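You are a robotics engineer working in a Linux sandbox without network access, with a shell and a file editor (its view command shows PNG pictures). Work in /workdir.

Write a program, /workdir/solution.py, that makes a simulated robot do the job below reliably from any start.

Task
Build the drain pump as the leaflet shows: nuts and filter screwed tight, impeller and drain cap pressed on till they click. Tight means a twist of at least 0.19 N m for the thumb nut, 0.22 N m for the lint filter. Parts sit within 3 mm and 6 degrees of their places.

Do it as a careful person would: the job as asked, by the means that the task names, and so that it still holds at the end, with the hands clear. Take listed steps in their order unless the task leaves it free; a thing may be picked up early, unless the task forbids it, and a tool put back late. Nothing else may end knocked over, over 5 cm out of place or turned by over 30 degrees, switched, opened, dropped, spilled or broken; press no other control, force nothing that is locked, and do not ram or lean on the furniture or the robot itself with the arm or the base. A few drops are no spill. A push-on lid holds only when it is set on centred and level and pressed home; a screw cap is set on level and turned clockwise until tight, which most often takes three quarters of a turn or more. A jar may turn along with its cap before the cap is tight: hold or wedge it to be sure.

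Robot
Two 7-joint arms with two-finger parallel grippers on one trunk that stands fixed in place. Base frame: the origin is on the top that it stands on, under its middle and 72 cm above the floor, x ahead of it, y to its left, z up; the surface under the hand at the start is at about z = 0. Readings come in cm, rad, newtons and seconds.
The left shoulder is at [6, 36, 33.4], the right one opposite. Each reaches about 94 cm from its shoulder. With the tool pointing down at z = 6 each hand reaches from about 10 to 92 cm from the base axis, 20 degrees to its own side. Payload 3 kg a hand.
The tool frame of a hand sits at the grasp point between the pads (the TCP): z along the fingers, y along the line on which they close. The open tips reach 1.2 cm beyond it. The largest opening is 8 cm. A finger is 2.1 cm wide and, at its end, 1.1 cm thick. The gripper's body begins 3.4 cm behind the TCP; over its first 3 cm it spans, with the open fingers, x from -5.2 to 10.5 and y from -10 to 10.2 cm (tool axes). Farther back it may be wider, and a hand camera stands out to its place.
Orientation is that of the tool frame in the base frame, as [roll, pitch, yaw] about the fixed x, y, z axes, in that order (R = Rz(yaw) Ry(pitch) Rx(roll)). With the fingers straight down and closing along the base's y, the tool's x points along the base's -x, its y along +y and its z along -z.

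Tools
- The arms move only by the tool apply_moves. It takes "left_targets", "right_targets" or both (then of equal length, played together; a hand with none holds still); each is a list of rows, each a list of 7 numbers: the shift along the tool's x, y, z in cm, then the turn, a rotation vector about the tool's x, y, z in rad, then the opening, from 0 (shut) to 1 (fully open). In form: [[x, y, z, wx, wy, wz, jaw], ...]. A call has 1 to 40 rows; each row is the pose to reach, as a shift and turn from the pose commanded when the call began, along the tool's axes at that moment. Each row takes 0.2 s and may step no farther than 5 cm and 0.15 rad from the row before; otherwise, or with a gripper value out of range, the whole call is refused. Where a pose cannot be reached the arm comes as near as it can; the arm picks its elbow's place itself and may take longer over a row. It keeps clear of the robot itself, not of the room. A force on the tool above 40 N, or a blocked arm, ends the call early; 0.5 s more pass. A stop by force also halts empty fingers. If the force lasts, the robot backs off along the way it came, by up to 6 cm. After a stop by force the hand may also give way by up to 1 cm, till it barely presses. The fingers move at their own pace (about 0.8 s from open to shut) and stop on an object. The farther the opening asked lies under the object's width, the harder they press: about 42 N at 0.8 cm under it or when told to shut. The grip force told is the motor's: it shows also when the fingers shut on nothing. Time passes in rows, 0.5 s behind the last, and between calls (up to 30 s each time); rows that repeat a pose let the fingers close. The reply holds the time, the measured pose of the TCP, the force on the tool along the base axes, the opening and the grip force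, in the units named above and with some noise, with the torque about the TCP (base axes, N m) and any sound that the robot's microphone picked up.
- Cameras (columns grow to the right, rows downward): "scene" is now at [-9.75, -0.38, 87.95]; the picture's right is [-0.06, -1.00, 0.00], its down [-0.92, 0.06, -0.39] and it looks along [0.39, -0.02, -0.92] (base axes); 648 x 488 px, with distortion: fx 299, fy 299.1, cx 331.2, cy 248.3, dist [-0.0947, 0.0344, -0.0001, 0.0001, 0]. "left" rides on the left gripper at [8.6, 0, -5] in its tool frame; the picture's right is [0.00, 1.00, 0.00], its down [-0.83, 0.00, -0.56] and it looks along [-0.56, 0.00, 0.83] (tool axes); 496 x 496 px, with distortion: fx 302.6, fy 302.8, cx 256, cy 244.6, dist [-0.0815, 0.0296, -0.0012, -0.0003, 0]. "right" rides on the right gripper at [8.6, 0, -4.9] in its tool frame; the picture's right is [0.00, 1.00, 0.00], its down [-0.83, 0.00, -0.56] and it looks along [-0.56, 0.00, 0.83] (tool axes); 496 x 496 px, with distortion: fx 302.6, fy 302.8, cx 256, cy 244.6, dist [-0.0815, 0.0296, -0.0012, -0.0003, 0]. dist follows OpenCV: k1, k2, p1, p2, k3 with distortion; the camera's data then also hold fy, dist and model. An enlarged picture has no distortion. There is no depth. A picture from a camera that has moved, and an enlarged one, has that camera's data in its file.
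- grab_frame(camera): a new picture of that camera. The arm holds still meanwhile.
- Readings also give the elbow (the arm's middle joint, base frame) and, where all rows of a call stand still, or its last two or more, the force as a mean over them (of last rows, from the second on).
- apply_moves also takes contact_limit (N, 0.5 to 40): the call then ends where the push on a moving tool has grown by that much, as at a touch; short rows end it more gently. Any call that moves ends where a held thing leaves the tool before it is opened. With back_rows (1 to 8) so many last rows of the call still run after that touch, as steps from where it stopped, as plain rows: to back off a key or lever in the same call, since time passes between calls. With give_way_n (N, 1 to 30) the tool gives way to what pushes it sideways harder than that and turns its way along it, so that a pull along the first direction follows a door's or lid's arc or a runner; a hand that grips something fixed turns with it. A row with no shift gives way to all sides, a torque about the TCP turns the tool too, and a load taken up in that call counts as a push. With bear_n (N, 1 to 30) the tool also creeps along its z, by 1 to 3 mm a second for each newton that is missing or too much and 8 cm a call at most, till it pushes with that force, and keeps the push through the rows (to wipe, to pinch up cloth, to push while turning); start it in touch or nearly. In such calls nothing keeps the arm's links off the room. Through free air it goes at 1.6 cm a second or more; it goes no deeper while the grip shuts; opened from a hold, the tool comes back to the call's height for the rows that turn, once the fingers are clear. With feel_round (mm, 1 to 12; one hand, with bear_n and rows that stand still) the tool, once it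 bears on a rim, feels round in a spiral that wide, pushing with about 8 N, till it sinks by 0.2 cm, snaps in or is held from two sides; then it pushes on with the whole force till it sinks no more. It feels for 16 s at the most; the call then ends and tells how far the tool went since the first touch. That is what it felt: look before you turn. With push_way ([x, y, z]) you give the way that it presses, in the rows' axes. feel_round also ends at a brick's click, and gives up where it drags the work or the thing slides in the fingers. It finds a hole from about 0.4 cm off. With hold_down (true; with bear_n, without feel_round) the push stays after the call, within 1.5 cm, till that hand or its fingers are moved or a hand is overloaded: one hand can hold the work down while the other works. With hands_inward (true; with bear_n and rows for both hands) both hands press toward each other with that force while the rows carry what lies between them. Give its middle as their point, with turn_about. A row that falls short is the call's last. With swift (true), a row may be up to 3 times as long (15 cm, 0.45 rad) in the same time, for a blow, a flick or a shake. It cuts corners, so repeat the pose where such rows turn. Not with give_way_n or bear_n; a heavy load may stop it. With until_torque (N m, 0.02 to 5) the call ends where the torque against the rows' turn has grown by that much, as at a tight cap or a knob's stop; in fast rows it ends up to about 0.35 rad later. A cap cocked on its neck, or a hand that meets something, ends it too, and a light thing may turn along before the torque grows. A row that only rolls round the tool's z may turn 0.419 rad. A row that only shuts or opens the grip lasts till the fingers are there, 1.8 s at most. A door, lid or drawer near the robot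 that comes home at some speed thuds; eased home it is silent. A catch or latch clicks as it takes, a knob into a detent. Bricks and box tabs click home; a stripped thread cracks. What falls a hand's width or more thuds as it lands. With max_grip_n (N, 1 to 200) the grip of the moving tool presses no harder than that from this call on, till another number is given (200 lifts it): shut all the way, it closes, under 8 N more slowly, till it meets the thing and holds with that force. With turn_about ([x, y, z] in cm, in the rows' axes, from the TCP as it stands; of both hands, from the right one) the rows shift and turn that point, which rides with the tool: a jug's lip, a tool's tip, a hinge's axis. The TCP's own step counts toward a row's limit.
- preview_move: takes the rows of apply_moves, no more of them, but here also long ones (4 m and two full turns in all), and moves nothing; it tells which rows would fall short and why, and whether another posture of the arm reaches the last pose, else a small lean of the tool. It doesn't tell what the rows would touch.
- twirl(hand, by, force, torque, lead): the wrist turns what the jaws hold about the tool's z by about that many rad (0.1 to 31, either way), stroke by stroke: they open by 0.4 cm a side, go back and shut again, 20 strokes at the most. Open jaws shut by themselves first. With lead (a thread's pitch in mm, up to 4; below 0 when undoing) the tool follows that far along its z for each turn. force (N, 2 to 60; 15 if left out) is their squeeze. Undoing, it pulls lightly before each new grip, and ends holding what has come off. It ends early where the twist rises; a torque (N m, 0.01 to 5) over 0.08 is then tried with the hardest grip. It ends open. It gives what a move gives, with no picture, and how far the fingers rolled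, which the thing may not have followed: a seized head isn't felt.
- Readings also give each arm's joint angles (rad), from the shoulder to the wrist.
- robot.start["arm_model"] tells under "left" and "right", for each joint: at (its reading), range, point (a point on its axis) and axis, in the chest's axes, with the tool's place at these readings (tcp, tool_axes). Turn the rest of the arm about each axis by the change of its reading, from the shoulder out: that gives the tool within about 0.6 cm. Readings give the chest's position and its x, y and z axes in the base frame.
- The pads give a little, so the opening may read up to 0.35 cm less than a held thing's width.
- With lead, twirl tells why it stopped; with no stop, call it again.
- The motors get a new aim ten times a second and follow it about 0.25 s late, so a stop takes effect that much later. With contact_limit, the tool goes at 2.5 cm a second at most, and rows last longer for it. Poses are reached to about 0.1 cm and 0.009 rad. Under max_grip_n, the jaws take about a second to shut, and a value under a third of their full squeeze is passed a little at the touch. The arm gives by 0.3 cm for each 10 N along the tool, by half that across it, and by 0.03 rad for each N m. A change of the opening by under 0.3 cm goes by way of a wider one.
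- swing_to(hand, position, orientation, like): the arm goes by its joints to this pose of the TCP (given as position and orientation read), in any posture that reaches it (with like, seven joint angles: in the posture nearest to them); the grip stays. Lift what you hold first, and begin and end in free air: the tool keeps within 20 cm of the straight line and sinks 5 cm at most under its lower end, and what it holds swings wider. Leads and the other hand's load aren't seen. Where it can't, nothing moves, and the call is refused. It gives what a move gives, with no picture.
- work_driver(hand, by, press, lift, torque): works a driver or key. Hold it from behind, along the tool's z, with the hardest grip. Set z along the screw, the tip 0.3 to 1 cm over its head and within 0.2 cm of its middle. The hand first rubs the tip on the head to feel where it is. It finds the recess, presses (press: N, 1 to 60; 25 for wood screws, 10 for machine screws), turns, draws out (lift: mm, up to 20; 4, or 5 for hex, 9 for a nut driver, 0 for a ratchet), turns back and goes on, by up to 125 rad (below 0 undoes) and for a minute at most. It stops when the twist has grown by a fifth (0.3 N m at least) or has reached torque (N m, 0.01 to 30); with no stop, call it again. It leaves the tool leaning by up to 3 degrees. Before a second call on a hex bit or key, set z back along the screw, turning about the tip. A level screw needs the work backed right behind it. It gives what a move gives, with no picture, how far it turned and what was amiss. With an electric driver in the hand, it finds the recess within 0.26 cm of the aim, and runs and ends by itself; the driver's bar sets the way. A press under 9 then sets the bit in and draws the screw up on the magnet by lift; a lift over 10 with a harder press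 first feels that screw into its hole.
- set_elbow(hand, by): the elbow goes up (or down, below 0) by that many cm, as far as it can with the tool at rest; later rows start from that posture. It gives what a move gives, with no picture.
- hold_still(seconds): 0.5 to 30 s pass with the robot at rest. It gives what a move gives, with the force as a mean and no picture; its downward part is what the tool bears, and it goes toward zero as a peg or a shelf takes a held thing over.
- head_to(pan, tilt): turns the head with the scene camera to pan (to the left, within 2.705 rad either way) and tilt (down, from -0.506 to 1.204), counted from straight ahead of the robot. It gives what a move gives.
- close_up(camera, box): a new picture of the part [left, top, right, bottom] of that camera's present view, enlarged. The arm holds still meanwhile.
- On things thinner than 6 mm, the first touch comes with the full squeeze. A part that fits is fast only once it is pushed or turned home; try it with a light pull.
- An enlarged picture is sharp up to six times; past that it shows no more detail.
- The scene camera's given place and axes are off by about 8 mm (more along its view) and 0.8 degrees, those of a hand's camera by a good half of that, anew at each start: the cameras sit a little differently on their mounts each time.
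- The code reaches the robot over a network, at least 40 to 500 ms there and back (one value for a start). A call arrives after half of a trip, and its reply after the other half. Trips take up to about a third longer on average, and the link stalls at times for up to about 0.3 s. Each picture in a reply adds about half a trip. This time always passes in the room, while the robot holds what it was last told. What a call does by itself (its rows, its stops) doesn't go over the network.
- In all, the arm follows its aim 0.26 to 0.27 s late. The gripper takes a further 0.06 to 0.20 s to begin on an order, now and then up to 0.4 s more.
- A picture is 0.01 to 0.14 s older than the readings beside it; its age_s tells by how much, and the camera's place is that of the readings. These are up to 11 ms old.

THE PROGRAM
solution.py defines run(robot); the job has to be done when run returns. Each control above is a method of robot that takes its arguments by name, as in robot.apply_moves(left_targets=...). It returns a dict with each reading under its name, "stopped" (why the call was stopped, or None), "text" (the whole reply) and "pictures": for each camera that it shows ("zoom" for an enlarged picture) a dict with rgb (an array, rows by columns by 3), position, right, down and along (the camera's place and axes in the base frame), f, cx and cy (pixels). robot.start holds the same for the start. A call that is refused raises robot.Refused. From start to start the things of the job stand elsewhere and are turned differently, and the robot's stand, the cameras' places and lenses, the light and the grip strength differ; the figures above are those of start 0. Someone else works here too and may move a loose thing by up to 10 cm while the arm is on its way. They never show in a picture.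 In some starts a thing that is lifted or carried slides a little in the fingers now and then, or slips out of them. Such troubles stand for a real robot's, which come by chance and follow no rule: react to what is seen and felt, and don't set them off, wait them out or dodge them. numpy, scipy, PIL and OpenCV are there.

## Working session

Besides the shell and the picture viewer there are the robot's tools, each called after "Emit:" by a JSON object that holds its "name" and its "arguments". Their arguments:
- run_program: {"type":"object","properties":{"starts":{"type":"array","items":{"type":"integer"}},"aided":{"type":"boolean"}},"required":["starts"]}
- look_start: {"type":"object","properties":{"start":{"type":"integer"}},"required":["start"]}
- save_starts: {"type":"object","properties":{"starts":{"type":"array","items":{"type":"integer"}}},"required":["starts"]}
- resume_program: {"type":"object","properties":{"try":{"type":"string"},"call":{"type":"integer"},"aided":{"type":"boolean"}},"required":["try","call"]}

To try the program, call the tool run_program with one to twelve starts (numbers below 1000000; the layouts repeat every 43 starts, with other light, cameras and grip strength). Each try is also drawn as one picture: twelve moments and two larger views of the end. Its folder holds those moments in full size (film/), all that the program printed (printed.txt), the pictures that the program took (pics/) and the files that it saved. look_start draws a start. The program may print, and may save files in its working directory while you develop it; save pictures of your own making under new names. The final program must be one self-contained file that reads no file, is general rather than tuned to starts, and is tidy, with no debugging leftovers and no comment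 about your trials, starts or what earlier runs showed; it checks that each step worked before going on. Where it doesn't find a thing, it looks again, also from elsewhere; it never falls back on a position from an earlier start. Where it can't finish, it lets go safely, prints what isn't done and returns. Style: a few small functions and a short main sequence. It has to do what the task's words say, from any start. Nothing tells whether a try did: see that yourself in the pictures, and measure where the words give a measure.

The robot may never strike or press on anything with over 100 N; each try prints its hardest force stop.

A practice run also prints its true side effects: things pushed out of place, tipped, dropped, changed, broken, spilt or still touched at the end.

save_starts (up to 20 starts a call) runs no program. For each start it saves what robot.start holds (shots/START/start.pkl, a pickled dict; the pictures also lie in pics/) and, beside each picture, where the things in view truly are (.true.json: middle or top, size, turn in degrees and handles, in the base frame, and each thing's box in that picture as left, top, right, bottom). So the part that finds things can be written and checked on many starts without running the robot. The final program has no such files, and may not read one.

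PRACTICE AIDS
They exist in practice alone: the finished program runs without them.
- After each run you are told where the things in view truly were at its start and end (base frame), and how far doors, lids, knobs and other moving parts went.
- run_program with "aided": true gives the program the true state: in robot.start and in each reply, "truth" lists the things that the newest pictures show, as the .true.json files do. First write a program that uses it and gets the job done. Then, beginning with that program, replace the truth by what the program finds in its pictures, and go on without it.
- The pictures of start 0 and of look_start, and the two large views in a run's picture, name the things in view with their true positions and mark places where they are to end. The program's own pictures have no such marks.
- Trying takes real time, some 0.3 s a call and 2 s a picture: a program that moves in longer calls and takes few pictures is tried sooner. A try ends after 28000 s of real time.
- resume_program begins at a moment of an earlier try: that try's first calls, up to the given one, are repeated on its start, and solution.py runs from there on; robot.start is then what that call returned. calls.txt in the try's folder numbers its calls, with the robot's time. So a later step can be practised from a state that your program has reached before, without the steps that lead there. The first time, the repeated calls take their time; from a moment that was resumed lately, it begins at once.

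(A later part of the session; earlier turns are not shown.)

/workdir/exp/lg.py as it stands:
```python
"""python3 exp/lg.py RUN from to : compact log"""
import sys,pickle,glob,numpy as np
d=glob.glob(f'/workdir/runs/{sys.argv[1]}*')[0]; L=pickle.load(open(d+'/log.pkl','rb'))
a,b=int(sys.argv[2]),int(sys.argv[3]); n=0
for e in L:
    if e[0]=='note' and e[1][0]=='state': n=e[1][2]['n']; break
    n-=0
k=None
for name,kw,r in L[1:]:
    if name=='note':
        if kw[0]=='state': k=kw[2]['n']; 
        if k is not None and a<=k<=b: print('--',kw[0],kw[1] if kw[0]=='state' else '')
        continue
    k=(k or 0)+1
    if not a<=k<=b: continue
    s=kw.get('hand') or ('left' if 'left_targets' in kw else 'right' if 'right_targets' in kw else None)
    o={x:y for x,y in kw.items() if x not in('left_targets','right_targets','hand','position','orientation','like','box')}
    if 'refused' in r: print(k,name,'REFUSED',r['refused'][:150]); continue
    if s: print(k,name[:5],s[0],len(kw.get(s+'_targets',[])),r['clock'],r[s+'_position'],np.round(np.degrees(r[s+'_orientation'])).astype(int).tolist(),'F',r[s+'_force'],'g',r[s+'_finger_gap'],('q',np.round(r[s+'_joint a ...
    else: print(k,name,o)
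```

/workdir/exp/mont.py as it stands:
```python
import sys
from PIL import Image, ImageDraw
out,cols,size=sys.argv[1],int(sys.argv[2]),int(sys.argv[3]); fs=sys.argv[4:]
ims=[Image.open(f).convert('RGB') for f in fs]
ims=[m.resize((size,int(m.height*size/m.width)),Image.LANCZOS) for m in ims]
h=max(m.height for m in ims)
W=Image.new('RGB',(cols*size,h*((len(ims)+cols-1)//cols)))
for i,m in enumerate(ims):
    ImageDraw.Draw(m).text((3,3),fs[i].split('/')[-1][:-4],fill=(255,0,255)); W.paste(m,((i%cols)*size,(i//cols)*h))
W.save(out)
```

```bash
cd /workdir && for n in 6 7 11 16; do echo "=== $n"; grep -v "noted\|candidate\|refind\|held?\| far \| near \| # " runs/029_start$n/out.txt | cut -c1-130 | head -52; done; python3 exp/lg.py 029_start14 38 60 q | cut -c1-230
```

```text
=== 6
13    survey 0.73
25    calib left 0.57 [30.54 -2.84  0.96] 0.24
40    calib right 0.66 [30.53 -2.99  0.99] -0.06
51    gap 5.69 5.8
56    held 0.49 [-0.02  0.04 -0.07] [ 0.82 -1.18  0.  ]
57    motor 0.65 [-0.01  0.    0.  ] -0.07  
59    held 0.47 [-0.03 -0.03 -0.04] [ 0.09  0.   -0.  ]
60    motor 0.62 [-0.01  0.02  0.01] -0.10  
67    down 2.84 [-0.11  0.02  9.05] t0.2
71    motor 0.66 [0.   0.01 0.  ] -0.06  sits 0.71 [-0.07 -0.09  6.21] t0.3
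71    RESULT red seal True 0.014443223977068875
78 Trying again: the housing is not where it was just seen
121    gap 5.73 5.8
124    set up [ 35.87 -22.01   5.11] 0 -0.04
157    gap 5.76 5.8
162    held 0.56 [-0.    0.01 -0.02] [ 0.35 -0.01  0.02]
163    motor 0.54 [0.04 0.13 0.  ] 0.05  
165    held 0.55 [-0.01 -0.01 -0.02] [-0.    0.05  0.04]
166    motor 0.52 [0.04 0.12 0.  ] 0.11  
173    down -0.00 [0.07 0.08 6.6 ] t0.1
177    motor 0.61 [0.02 0.12 0.  ] 0.05  sits 0.61 [0.05 0.01 6.63] t0.3
182    motor 0.51 [ 0.01 -0.01 -0.  ] 0.14  sits 0.56 [ 0.06 -0.02  6.61] t0.1
182    RESULT housing True 0.01319466257302171
191    gap 5.55 5.8
196    held 0.47 [ 0.37 -0.04 -0.32] [ 1.89  0.04 -0.  ]
197    motor 0.54 [ 0.03 -0.   -0.  ] 0.12  guide 0.58 [ 0.01 -0.    6.6 ] 
199    held 0.50 [-0.03  0.04  0.02] [ 0.39 -0.1  -0.  ]
200    motor 0.45 [ 0.05 -0.01  0.01] 0.14  guide 0.52 [ 0.01 -0.01  6.6 ] 
203    down 0.69 [ 0.07 -0.03 14.8 ] t0.2
204    felt 0.31 [-0.13  0.25 14.42] t0.8 it sank and bears again, or is held from two sides
205    down 0.27 [-0.09  0.21 14.38] t0.6
206    felt 0.25 [ 0.01  0.25 14.36] t1.1 
211    held 0.46 [-0.06 -0.01  0.03] [ 0.24  0.13 -0.  ]
212    motor 0.55 [ 0.02 -0.02  0.  ] 0.19  guide 0.58 [ 0.   -0.01  6.6 ] 
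214    held 0.47 [-0.01  0.   -0.01] [ 0.09 -0.09  0.  ]
215    motor 0.51 [ 0.03 -0.03  0.  ] 0.24  guide 0.56 [ 0.  -0.   6.6] 
222    down 0.55 [ 0.06 -0.01 14.65] t0.1
223    felt 0.29 [ 0.11  0.38 14.39] t0.4 it sank and bears again, or is held from two sides
224    down 0.27 [ 0.08  0.33 14.37] t0.3
225    felt 0.30 [-0.15  0.1  14.4 ] t0.5 
230    held 0.43 [ 0.02  0.02 -0.02] [-0.1   0.11  0.  ]
231    motor 0.49 [ 0.05 -0.03  0.  ] 0.14  guide 0.58 [ 0.01 -0.    6.6 ] 
233    held 0.48 [-0.04 -0.02  0.03] [ 0.01 -0.26  0.  ]
234    motor 0.49 [ 0.06 -0.03  0.  ] 0.14  guide 0.57 [ 0.  -0.   6.6] 
241    down 0.66 [ 0.1   0.02 14.76] t0.1
242    felt 0.29 [ 0.11  0.23 14.39] t0.1 it sank and bears again, or is held from two sides
243    down 0.29 [ 0.05  0.24 14.39] t0.3
244    felt 0.27 [ 0.11  0.3  14.37] t0.8 
245 Trying again: the green seal does not go in
249    set up [ 39.94 -21.99   1.62] 2 -0.04
258 Trying again: there is no room for the fingers at the green seal
271 Trying again: there is no room for the fingers at the green seal
=== 7
13    survey 0.77
25    calib left 0.64 [25.58 -2.96  0.99] -0.09
40    calib right 0.63 [25.48 -3.05  0.98] 0.00
50    gap 5.71 5.8
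55    held 0.42 [ 0.03  0.06 -0.15] [-0.93  1.49  0.  ]
56    motor 0.65 [-0.02  0.03 -0.  ] 0.01  
58    held 0.43 [ 0.   -0.06 -0.06] [-0.71  0.11  0.  ]
59    motor 0.58 [-0.    0.03  0.  ] -0.10  
63    down 3.18 [-0.01  0.13  9.38] t0.1
64    felt 2.71 [-0.73  0.95  8.91] t1.3 
69    motor 0.54 [0.01 0.02 0.  ] 0.00  sits 0.30 [-0.08 -0.01  7.21] t0.6
75    motor 0.52 [ 0.   -0.02  0.01] 0.02  sits 0.32 [-0.07  0.04  6.55] t1.5
75    RESULT red seal True None
75 Trying again: the red seal is not in its place
158 Cannot look there: the left arm is hemmed in
215 Not done: the red seal is nowhere to be seen
218 calls 218 clock 377.4 real 633 cpu 56
=== 11
13    survey 0.72
25    calib right 0.63 [30.46  2.07  0.99] 0.29
40    calib left 0.59 [30.56  1.98  0.99] 0.07
56    gap 5.59 5.8
61    held 0.51 [-0.06  0.05 -0.05] [-1.26 -0.46  0.  ]
62    motor 0.50 [ 0.02  0.   -0.  ] 0.05  
64    held 0.47 [-0.13  0.04  0.01] [-0.49 -0.75  0.  ]
65    motor 0.59 [ 0.01  0.   -0.01] -0.01  
68    down 2.90 [ 0.11 -0.03  9.1 ] t0.2
72    motor 0.52 [ 0.02 -0.02 -0.  ] -0.09  sits 0.48 [ 0.02 -0.03  6.6 ] t2.8
78    motor 0.57 [ 0.   -0.01 -0.  ] 0.01  sits 0.66 [ 0.01 -0.1   6.52] t2.3
78    RESULT red seal True 0.32245503867742453
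92    gap 5.75 5.8
97    held 0.57 [-0.14  0.11  0.02] [-0.1  -0.19 -0.07]
98    motor 0.44 [-0.    0.03 -0.  ] 0.08  
100    held 0.57 [-0.09 -0.02  0.01] [-0.09  0.05  0.06]
101    motor 0.44 [-0.    0.02 -0.  ] 0.05  
106    down 0.66 [-0.07 -0.01  7.26] t0.2
107    felt -0.02 [-0.06  0.15  6.58] t0.1 it sank and bears again, or is held from two sides
111    motor 0.71 [-0.03  0.05  0.  ] 0.07  sits 0.61 [-0.05  0.05  6.6 ] t0.1
116    motor 0.50 [ 0.01 -0.01 -0.  ] 0.10  sits 0.58 [-0.06  0.06  6.59] t0.1
116    RESULT housing True -0.005174928426023406
129    gap 5.59 5.8
134    held 0.38 [0.   0.07 0.01] [-0.75 -1.18 -0.  ]
135    motor 0.53 [-0.04  0.11 -0.  ] 0.00  guide 0.57 [-0.01  0.    6.6 ] 
137    held 0.40 [ 0.04  0.01 -0.06] [0.27 0.54 0.  ]
138    motor 0.51 [-0.05  0.1   0.  ] -0.06  guide 0.58 [-0.   0.   6.6] 
145    down 0.45 [-0.15  0.12 14.55] t0.1
146    felt 0.24 [-0.12  0.06 14.34] t0.9 
147    down 0.26 [-0.12  0.07 14.36] t0.6
148    felt 0.20 [-0.09  0.03 14.3 ] t1.4 
153    held 0.38 [-0.   -0.01 -0.02] [-0.18 -0.4  -0.  ]
154    motor 0.51 [-0.01 -0.02 -0.  ] 0.06  guide 0.55 [-0.   -0.02  6.6 ] 
156    held 0.42 [ 0.03 -0.03 -0.03] [0.   0.65 0.  ]
157    motor 0.49 [-0.02 -0.04 -0.  ] 0.03  guide 0.57 [-0.  -0.   6.6] 
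164    down 0.25 [ 0.05 -0.04 14.34] t0.4
165    felt 0.20 [ 0.08  0.   14.29] t0.7 
166    down 0.21 [ 0.09 -0.01 14.3 ] t0.5
167    felt 0.24 [ 0.1   0.24 14.33] t1.7 it sank and bears again, or is held from two sides
172    held 0.40 [-0.04  0.01  0.04] [-0.14 -0.55  0.  ]
173    motor 0.54 [-0.01  0.01 -0.  ] 0.08  guide 0.55 [-0.   -0.02  6.6 ] 
175    held 0.44 [ 0.05  0.01 -0.05] [ 0.13  0.6  -0.  ]
176    motor 0.51 [-0.  0.  0.] 0.05  guide 0.56 [-0.   -0.01  6.6 ] 
183    down 0.28 [ 0.06 -0.04 14.38] t0.3
184    felt 0.18 [ 0.03  0.03 14.28] t1.4 it sank and bears again, or is held from two sides
185    down 0.19 [ 0.07  0.01 14.29] t1.1
186    felt 0.23 [-0.03  0.15 14.33] t1.1 it sank and bears again, or is held from two sides
187 Trying again: the green seal does not go in
191    set up [40.02 39.89  0.45] 1 -0.04
204 Trying again: there is no room for the fingers at the green seal
217 Trying again: there is no room for the fingers at the green seal
230 Trying again: there is no room for the fingers at the green seal
=== 16
13    survey 0.71
25    calib right 0.64 [30.45 12.02  0.99] -0.44
41    calib left 0.66 [30.52 11.88  1.04] -0.02
63    gap 0.67 0.74
68    held 0.69 [-0.    0.06 -0.  ] [-0.44 -0.01 -0.  ]
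69    motor 0.67 [-0.08  0.12 -0.  ] -0.33  
71    held 0.67 [ 0.05  0.   -0.04] [ 0.04  0.13 -0.  ]
72    motor 0.71 [-0.08  0.12 -0.01] -0.35  
74    down 1.47 [-0.14  0.08  3.66] t0.2
78    motor 0.65 [-0.07  0.13  0.  ] -0.49  sits 0.49 [ 0.05 -0.02  2.23] t0.8
84    motor 0.60 [-0.    0.01 -0.01] -0.41  sits 0.41 [ 0.01 -0.03  2.2 ] t0.5
84    RESULT rotor True None
84 Trying again: the rotor is not in its place
241 Not done: the rotor is nowhere to be seen
243 calls 243 clock 538.9 real 837 cpu 159
38 swing l 0 75.4 [30.54, 2.0, 27.92] [-180, 0, -75] F [0.4, -0.3, 0.0] g 7.99 ('q', [1.45, -0.36, -0.49, 2.56, -0.22, 0.92, -3.33])  
39 apply l 2 76.7 [30.6, 1.96, 28.05] [180, 0, -75] F [0.1, -0.4, -0.4] g 7.99 ('q', [1.45, -0.36, -0.5, 2.55, -0.21, 0.92, -3.35])  
40 close_up {'camera': 'left'}
-- state rotor
41 swing l 0 98.2 [47.35, 30.62, 31.67] [179, 1, 39] F [-0.2, -0.1, 0.1] g 7.99 ('q', [0.47, -0.4, -0.33, 2.51, -0.13, 1.01, -2.24])  
42 swing l 0 100.8 [38.03, 61.61, 35.06] [-180, 1, 152] F [1.3, 0.1, 0.0] g 7.99 ('q', [-0.5, -0.44, -0.17, 2.47, -0.07, 1.1, -1.1])  
43 swing l 0 103.4 [9.95, 76.0, 37.97] [180, 0, -95] F [-0.9, 1.0, -0.4] g 7.99 ('q', [-1.43, -0.48, -0.04, 2.43, -0.02, 1.19, 0.03])  
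44 apply l 2 104.6 [10.09, 76.01, 38.01] [180, 0, -95] F [0.3, 0.2, 0.8] g 7.99 ('q', [-1.43, -0.48, -0.04, 2.43, -0.02, 1.19, 0.03])  
45 swing r 0 108.8 [34.94, -62.12, 38.0] [-180, 0, 138] F [0.1, -1.1, 0.3] g 7.98 ('q', [-0.7, -0.52, -0.03, 2.46, -0.02, 1.2, 0.03])  
46 swing r 0 111.0 [44.01, -35.97, 38.03] [-180, 0, 180] F [0.5, 0.4, 0.2] g 7.98 ('q', [-0.0, -0.55, 0.0, 2.48, 0.0, 1.21, 0.0])  
47 apply r 2 112.2 [44.01, -35.97, 38.03] [180, 0, 180] F [-0.1, 0.2, -0.4] g 7.98 ('q', [-0.0, -0.55, 0.0, 2.48, 0.0, 1.21, 0.0])  
48 swing r 0 114.3 [51.62, -3.12, 33.97] [-180, 0, -143] F [0.0, -0.3, 0.1] g 7.98 ('q', [0.56, 0.04, 0.06, 2.0, -0.01, 1.11, -0.02])  
49 swing_to REFUSED it found no way there; nothing moved
50 apply r 15 118.7 [29.52, 29.65, 20.28] [-180, 0, -106] F [0.0, 0.4, 0.8] g 7.98 ('q', [1.0, 0.6, 0.28, 1.57, -0.19, 0.99, 0.04])  
51 apply r 2 119.7 [29.43, 29.63, 20.29] [180, 1, -106] F [0.6, 0.1, -0.6] g 7.98 ('q', [1.0, 0.6, 0.28, 1.58, -0.19, 0.99, 0.05])  
52 apply r 1 120.8 [29.44, 29.63, 20.28] [180, 1, -106] F [0.2, -0.9, 0.2] g 7.98 ('q', [1.0, 0.6, 0.28, 1.58, -0.19, 0.99, 0.05])  
53 apply r 4 121.8 [29.44, 29.63, 20.28] [180, 1, -106] F [0.2, 0.2, 0.0] g 7.98 ('q', [1.0, 0.6, 0.28, 1.58, -0.19, 0.99, 0.05])  
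54 swing r 0 127.6 [30.65, 2.09, 34.05] [-180, 0, 75] F [-0.4, -0.5, 0.5] g 7.98 ('q', [1.52, -0.33, -0.49, 2.36, -0.17, 1.08, -3.31])  
55 apply r 2 128.9 [30.65, 2.1, 34.04] [-180, 0, 75] F [-0.5, 0.4, 0.5] g 7.98 ('q', [1.52, -0.33, -0.49, 2.36, -0.17, 1.08, -3.31])  
56 close_up {'camera': 'right'}
57 swing_to REFUSED it found no way there; nothing moved
58 apply r 11 134.6 [28.97, 26.78, 21.63] [180, 0, 75] F [0.1, 0.0, 0.1] g 7.98 ('q', [1.0, 0.49, 0.26, 1.71, -0.15, 0.96, -3.14])  
59 apply r 3 135.7 [29.0, 26.86, 21.52] [180, 0, 75] F [0.8, -0.1, 0.3] g 7.98 ('q', [1.0, 0.49, 0.26, 1.7, -0.15, 0.96, -3.14])  
60 apply r 1 136.8 [29.0, 26.86, 21.53] [180, 0, 75] F [0.1, 0.9, 0.4] g 7.98 ('q', [1.0, 0.49, 0.26, 1.7, -0.15, 0.96, -3.14])  
```

```bash
cd /workdir && python3 exp/mont.py pics/m.png 4 440 runs/029_start2/pics/{2[4-6]*}_zoom.png 2>/dev/null; ls runs/029_start2/pics | grep png | tr '\n' ' '; python3 exp/lg.py 029_start2 205 222 | cut -c1-200;  python3 exp/lg.py 029_start2 248 262 | cut -c1-200
```

```text
000_left.png 000_right.png 000_scene.png 012_scene.png 013_zoom.png 014_zoom.png 015_zoom.png 016_zoom.png 023_zoom.png 027_zoom.png 030_zoom.png 042_zoom.png 045_zoom.png 049_zoom.png 061_zoom.png 065_zoom.png 069_zoom.png 081_zoom.png 087_zoom.png 093_zoom.png 097_zoom.png 100_zoom.png 108_zoom.png 109_zoom.png 112_zoom.png 113_zoom.png 124_zoom.png 125_zoom.png 129_zoom.png 130_zoom.png 132_zoom.png 137_zoom.png 142_zoom.png 152_zoom.png 153_zoom.png 155_zoom.png 156_zoom.png 167_zoom.png 168_zoom.png 172_zoom.png 176_zoom.png 190_zoom.png 191_zoom.png 193_zoom.png 194_zoom.png 199_zoom.png 200_zoom.png 210_zoom.png 215_zoom.png 227_zoom.png 228_zoom.png 230_zoom.png 231_zoom.png 258_zoom.png 259_zoom.png 263_zoom.png 266_zoom.png 271_zoom.png 279_zoom.png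 280_zoom.png 283_zoom.png 284_zoom.png 295_zoom.png 296_zoom.png 301_zoom.png 302_zoom.png 303_zoom.png 307_zoom.png 311_zoom.png 316_zoom.png 317_zoom.png 319_zoom.png 320_zoom.png 321_zoom.png 322_zoom.png 323_zoom.png 324_zoom.png 325_zoom.png 326_zoom.png 327_zoom.png 332_zoom.png 334_zoom.png 337_zoom.png 345_zoom.png 350_zoom.png 356_zoom.png 361_zoom.png 365_zoom.png 369_zoom.png 372_zoom.png 375_zoom.png 383_zoom.png 387_zoom.png 395_zoom.png 402_zoom.png 411_zoom.png 414_zoom.png 422_zoom.png 425_zoom.png 428_zoom.png 435_zoom.png 443_zoom.png 205 apply l 2 304.5 [30.37, 6.83, 12.55] [180, 0, 77] F [-0.4, 0.3, 0.1] g 2.21   
206 apply l 2 305.5 [30.4, 6.81, 12.44] [180, -1, 78] F [0.3, 0.7, -0.5] g 2.21   
207 apply l 4 306.9 [30.48, 6.81, 12.01] [180, 0, 77] F [-0.9, 0.8, 0.0] g 2.21  {'contact_limit': 4}  as was asked; the commanded pose now lies on the row's line, as far along as the tool got
208 apply l 3 324.3 [30.51, 6.97, 11.76] [179, 1, 76] F [0.8, -0.7, 3.8] g 2.21  {'bear_n': 5, 'push_way': [-0.0029999955000020264, -0.008592509185852158, 0.9999585835487843], 'feel_round': 3} 
-- state impeller in
209 apply l 1 325.1 [30.41, 7.08, 11.76] [179, 1, 77] F [-0.6, 0.5, -0.2] g 2.21   
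210 apply l 1 326.3 [30.4, 7.08, 11.76] [179, 1, 77] F [0.6, -0.3, 0.7] g 3.23   
211 apply l 3 327.4 [30.36, 7.04, 17.76] [179, 1, 77] F [0.7, 0.5, -0.2] g 3.23   
212 apply l 1 328.5 [30.36, 7.04, 17.75] [179, 1, 77] F [0.4, 0.5, -0.9] g 0.02   
213 apply l 2 329.5 [30.53, 7.06, 18.14] [180, 0, 78] F [0.1, -0.7, 0.4] g 0.02   
214 apply l 3 332.1 [30.45, 7.04, 13.73] [180, 0, 78] F [0.0, 0.5, -0.4] g 0.02  {'contact_limit': 8} 
215 apply l 2 333.1 [30.45, 7.04, 13.73] [-180, 0, 77] F [0.8, -0.1, -0.4] g 0.02   
216 apply l 2 334.0 [30.52, 7.0, 13.83] [180, 0, 78] F [-0.5, 0.2, -0.4] g 0.02   
217 apply l 2 335.2 [30.5, 7.04, 13.73] [180, 0, 78] F [-0.1, -0.1, 0.0] g 0.02   
218 apply l 8 337.4 [30.52, 7.1, 12.28] [-180, 0, 78] F [0.3, 0.2, 1.3] g 0.02  {'contact_limit': 4} 
219 apply l 5 338.9 [30.55, 7.07, 12.28] [-180, 0, 78] F [-0.1, 0.6, 5.1] g 0.02  {'bear_n': 6, 'push_way': [-0.001999998666666933, 0.004592628259472716, 0.9999874538067983]} 
220 apply l 5 340.5 [30.56, 7.05, 12.27] [-180, 0, 78] F [0.0, 0.0, 14.0] g 0.02  {'bear_n': 12, 'push_way': [2.168404344971009e-19, 0.003592645861305984, 0.9999935464270333]} 
221 apply l 5 342.1 [30.61, 6.99, 12.27] [-180, 0, 78] F [-1.6, 1.8, 21.8] g 0.02  {'bear_n': 20, 'push_way': [-1.0842021724855044e-19, 0.0015926529164868282, 0.9999987317275395]} 
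222 apply l 5 343.7 [30.64, 6.97, 12.26] [-180, 0, 78] F [-2.9, 4.1, 27.5] g 0.02  {'bear_n': 28, 'push_way': [-1.0842021724855044e-19, 0.0015926529164868282, 0.9999987317275395]} 
248 close_up {'camera': 'left'}
249 close_up {'camera': 'left'}
250 apply l 2 384.4 [30.53, 6.95, 12.32] [-180, 14, 78] F [-0.7, -0.2, 0.1] g 5.6  {'contact_limit': 8} 
251 apply l 2 385.4 [30.44, 6.93, 12.41] [-179, 14, 77] F [-0.2, 0.7, 0.1] g 5.6   
252 apply l 2 386.4 [30.51, 6.88, 12.43] [-179, 14, 78] F [-0.1, 0.6, 0.8] g 5.6   
253 apply l 2 387.4 [30.51, 6.88, 12.31] [-180, 14, 78] F [0.1, 0.2, 0.2] g 5.6   
254 apply l 2 388.4 [30.41, 6.88, 12.38] [-180, 14, 77] F [-0.1, 0.0, -0.2] g 5.6   
255 apply l 2 389.4 [30.41, 6.88, 12.38] [-180, 14, 77] F [0.5, -0.1, 0.3] g 5.6   
256 apply l 7 390.8 [30.4, 6.9, 11.8] [-180, 14, 78] F [-1.2, -0.3, 1.3] g 5.6  {'contact_limit': 4}  as was asked; the commanded pose now lies on the row's line, as far along as the tool got
257 apply l 3 396.9 [30.14, 6.55, 10.92] [180, 12, 81] F [-1.0, -1.0, 0.8] g 5.6  {'bear_n': 5, 'push_way': [0.24352634067370282, 0.004454372804395312, 0.9698840549060465], 'feel_round': 3} ank and be
-- state red seal in
258 apply l 1 398.4 [30.14, 6.55, 10.92] [180, 12, 81] F [0.5, -0.5, 0.2] g 6.59   
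259 apply l 4 399.8 [30.17, 6.6, 16.9] [180, 12, 81] F [-0.1, -0.1, -0.3] g 6.59   
260 close_up {'camera': 'left'}
261 close_up {'camera': 'left'}
262 apply l 4 402.0 [30.19, 6.52, 27.02] [180, 12, 81] F [0.5, 0.8, -0.3] g 6.59   
```

```bash
cd /workdir && wc -l src/*.py && ls exp runs | head -120
```

```text
   76 src/a_base.py
  158 src/b_shapes.py
  107 src/c_arm.py
   51 src/d_room.py
  186 src/e_sight.py
   69 src/f_parts.py
  126 src/g_cell.py
  215 src/h_find.py
  196 src/i_handle.py
  180 src/j_fit.py
   51 src/k_main.py
 1415 total
exp:
cal_008.pkl
cal_013.pkl
cal_016.pkl
d1.py
depth.py
depth2.py
dev.py
ds.py
e1.py
e10.py
e11.py
e12.py
e13.py
e14.py
e2.py
e3.py
e4.py
e5.py
e6.py
e7.py
e8.py
e9.py
fake.py
fitdim.py
fk1.py
fk2.py
last_sol.py
lg.py
lib0.py
m_calib.py
m_hous.py
m_hous2.py
m_motor.py
m_motor2.py
m_side.py
meas.py
mont.py
p1.py
p2.py
p3.py
p4.py
p_hous.pkl
p_motor.pkl
res.py
s1.py
s2.py
s3.py
s4.py
s5.py
s6.py
s7.py
s8.py
s9.py
scene_err.pkl
sk.py
skip.py
state.py
sv.py
sweep.py
t1.py
t2.py
t3.py
t4.py
t5.py
t6.py
t7.py
t8.py
t9.py
truthy.py

runs:
002_start1
003_start0
004_start0
005_start0
006_start0
007_start0
008_start15
009_start15
010_start15
011_start15
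012_start15
013_start58
014_start58
015_start58
016_start101
019_start62
020_start1
021_start1
022_start1
023_start1
024_start1
025_start1
026_start1
027_start1
028_start100
028_start104
028_start43
028_start45
028_start47
028_start52
028_start53
028_start56
028_start60
028_start89
028_start94
028_start98
029_start1
029_start11
029_start14
029_start16
029_start2
029_start5
029_start6
029_start7
```

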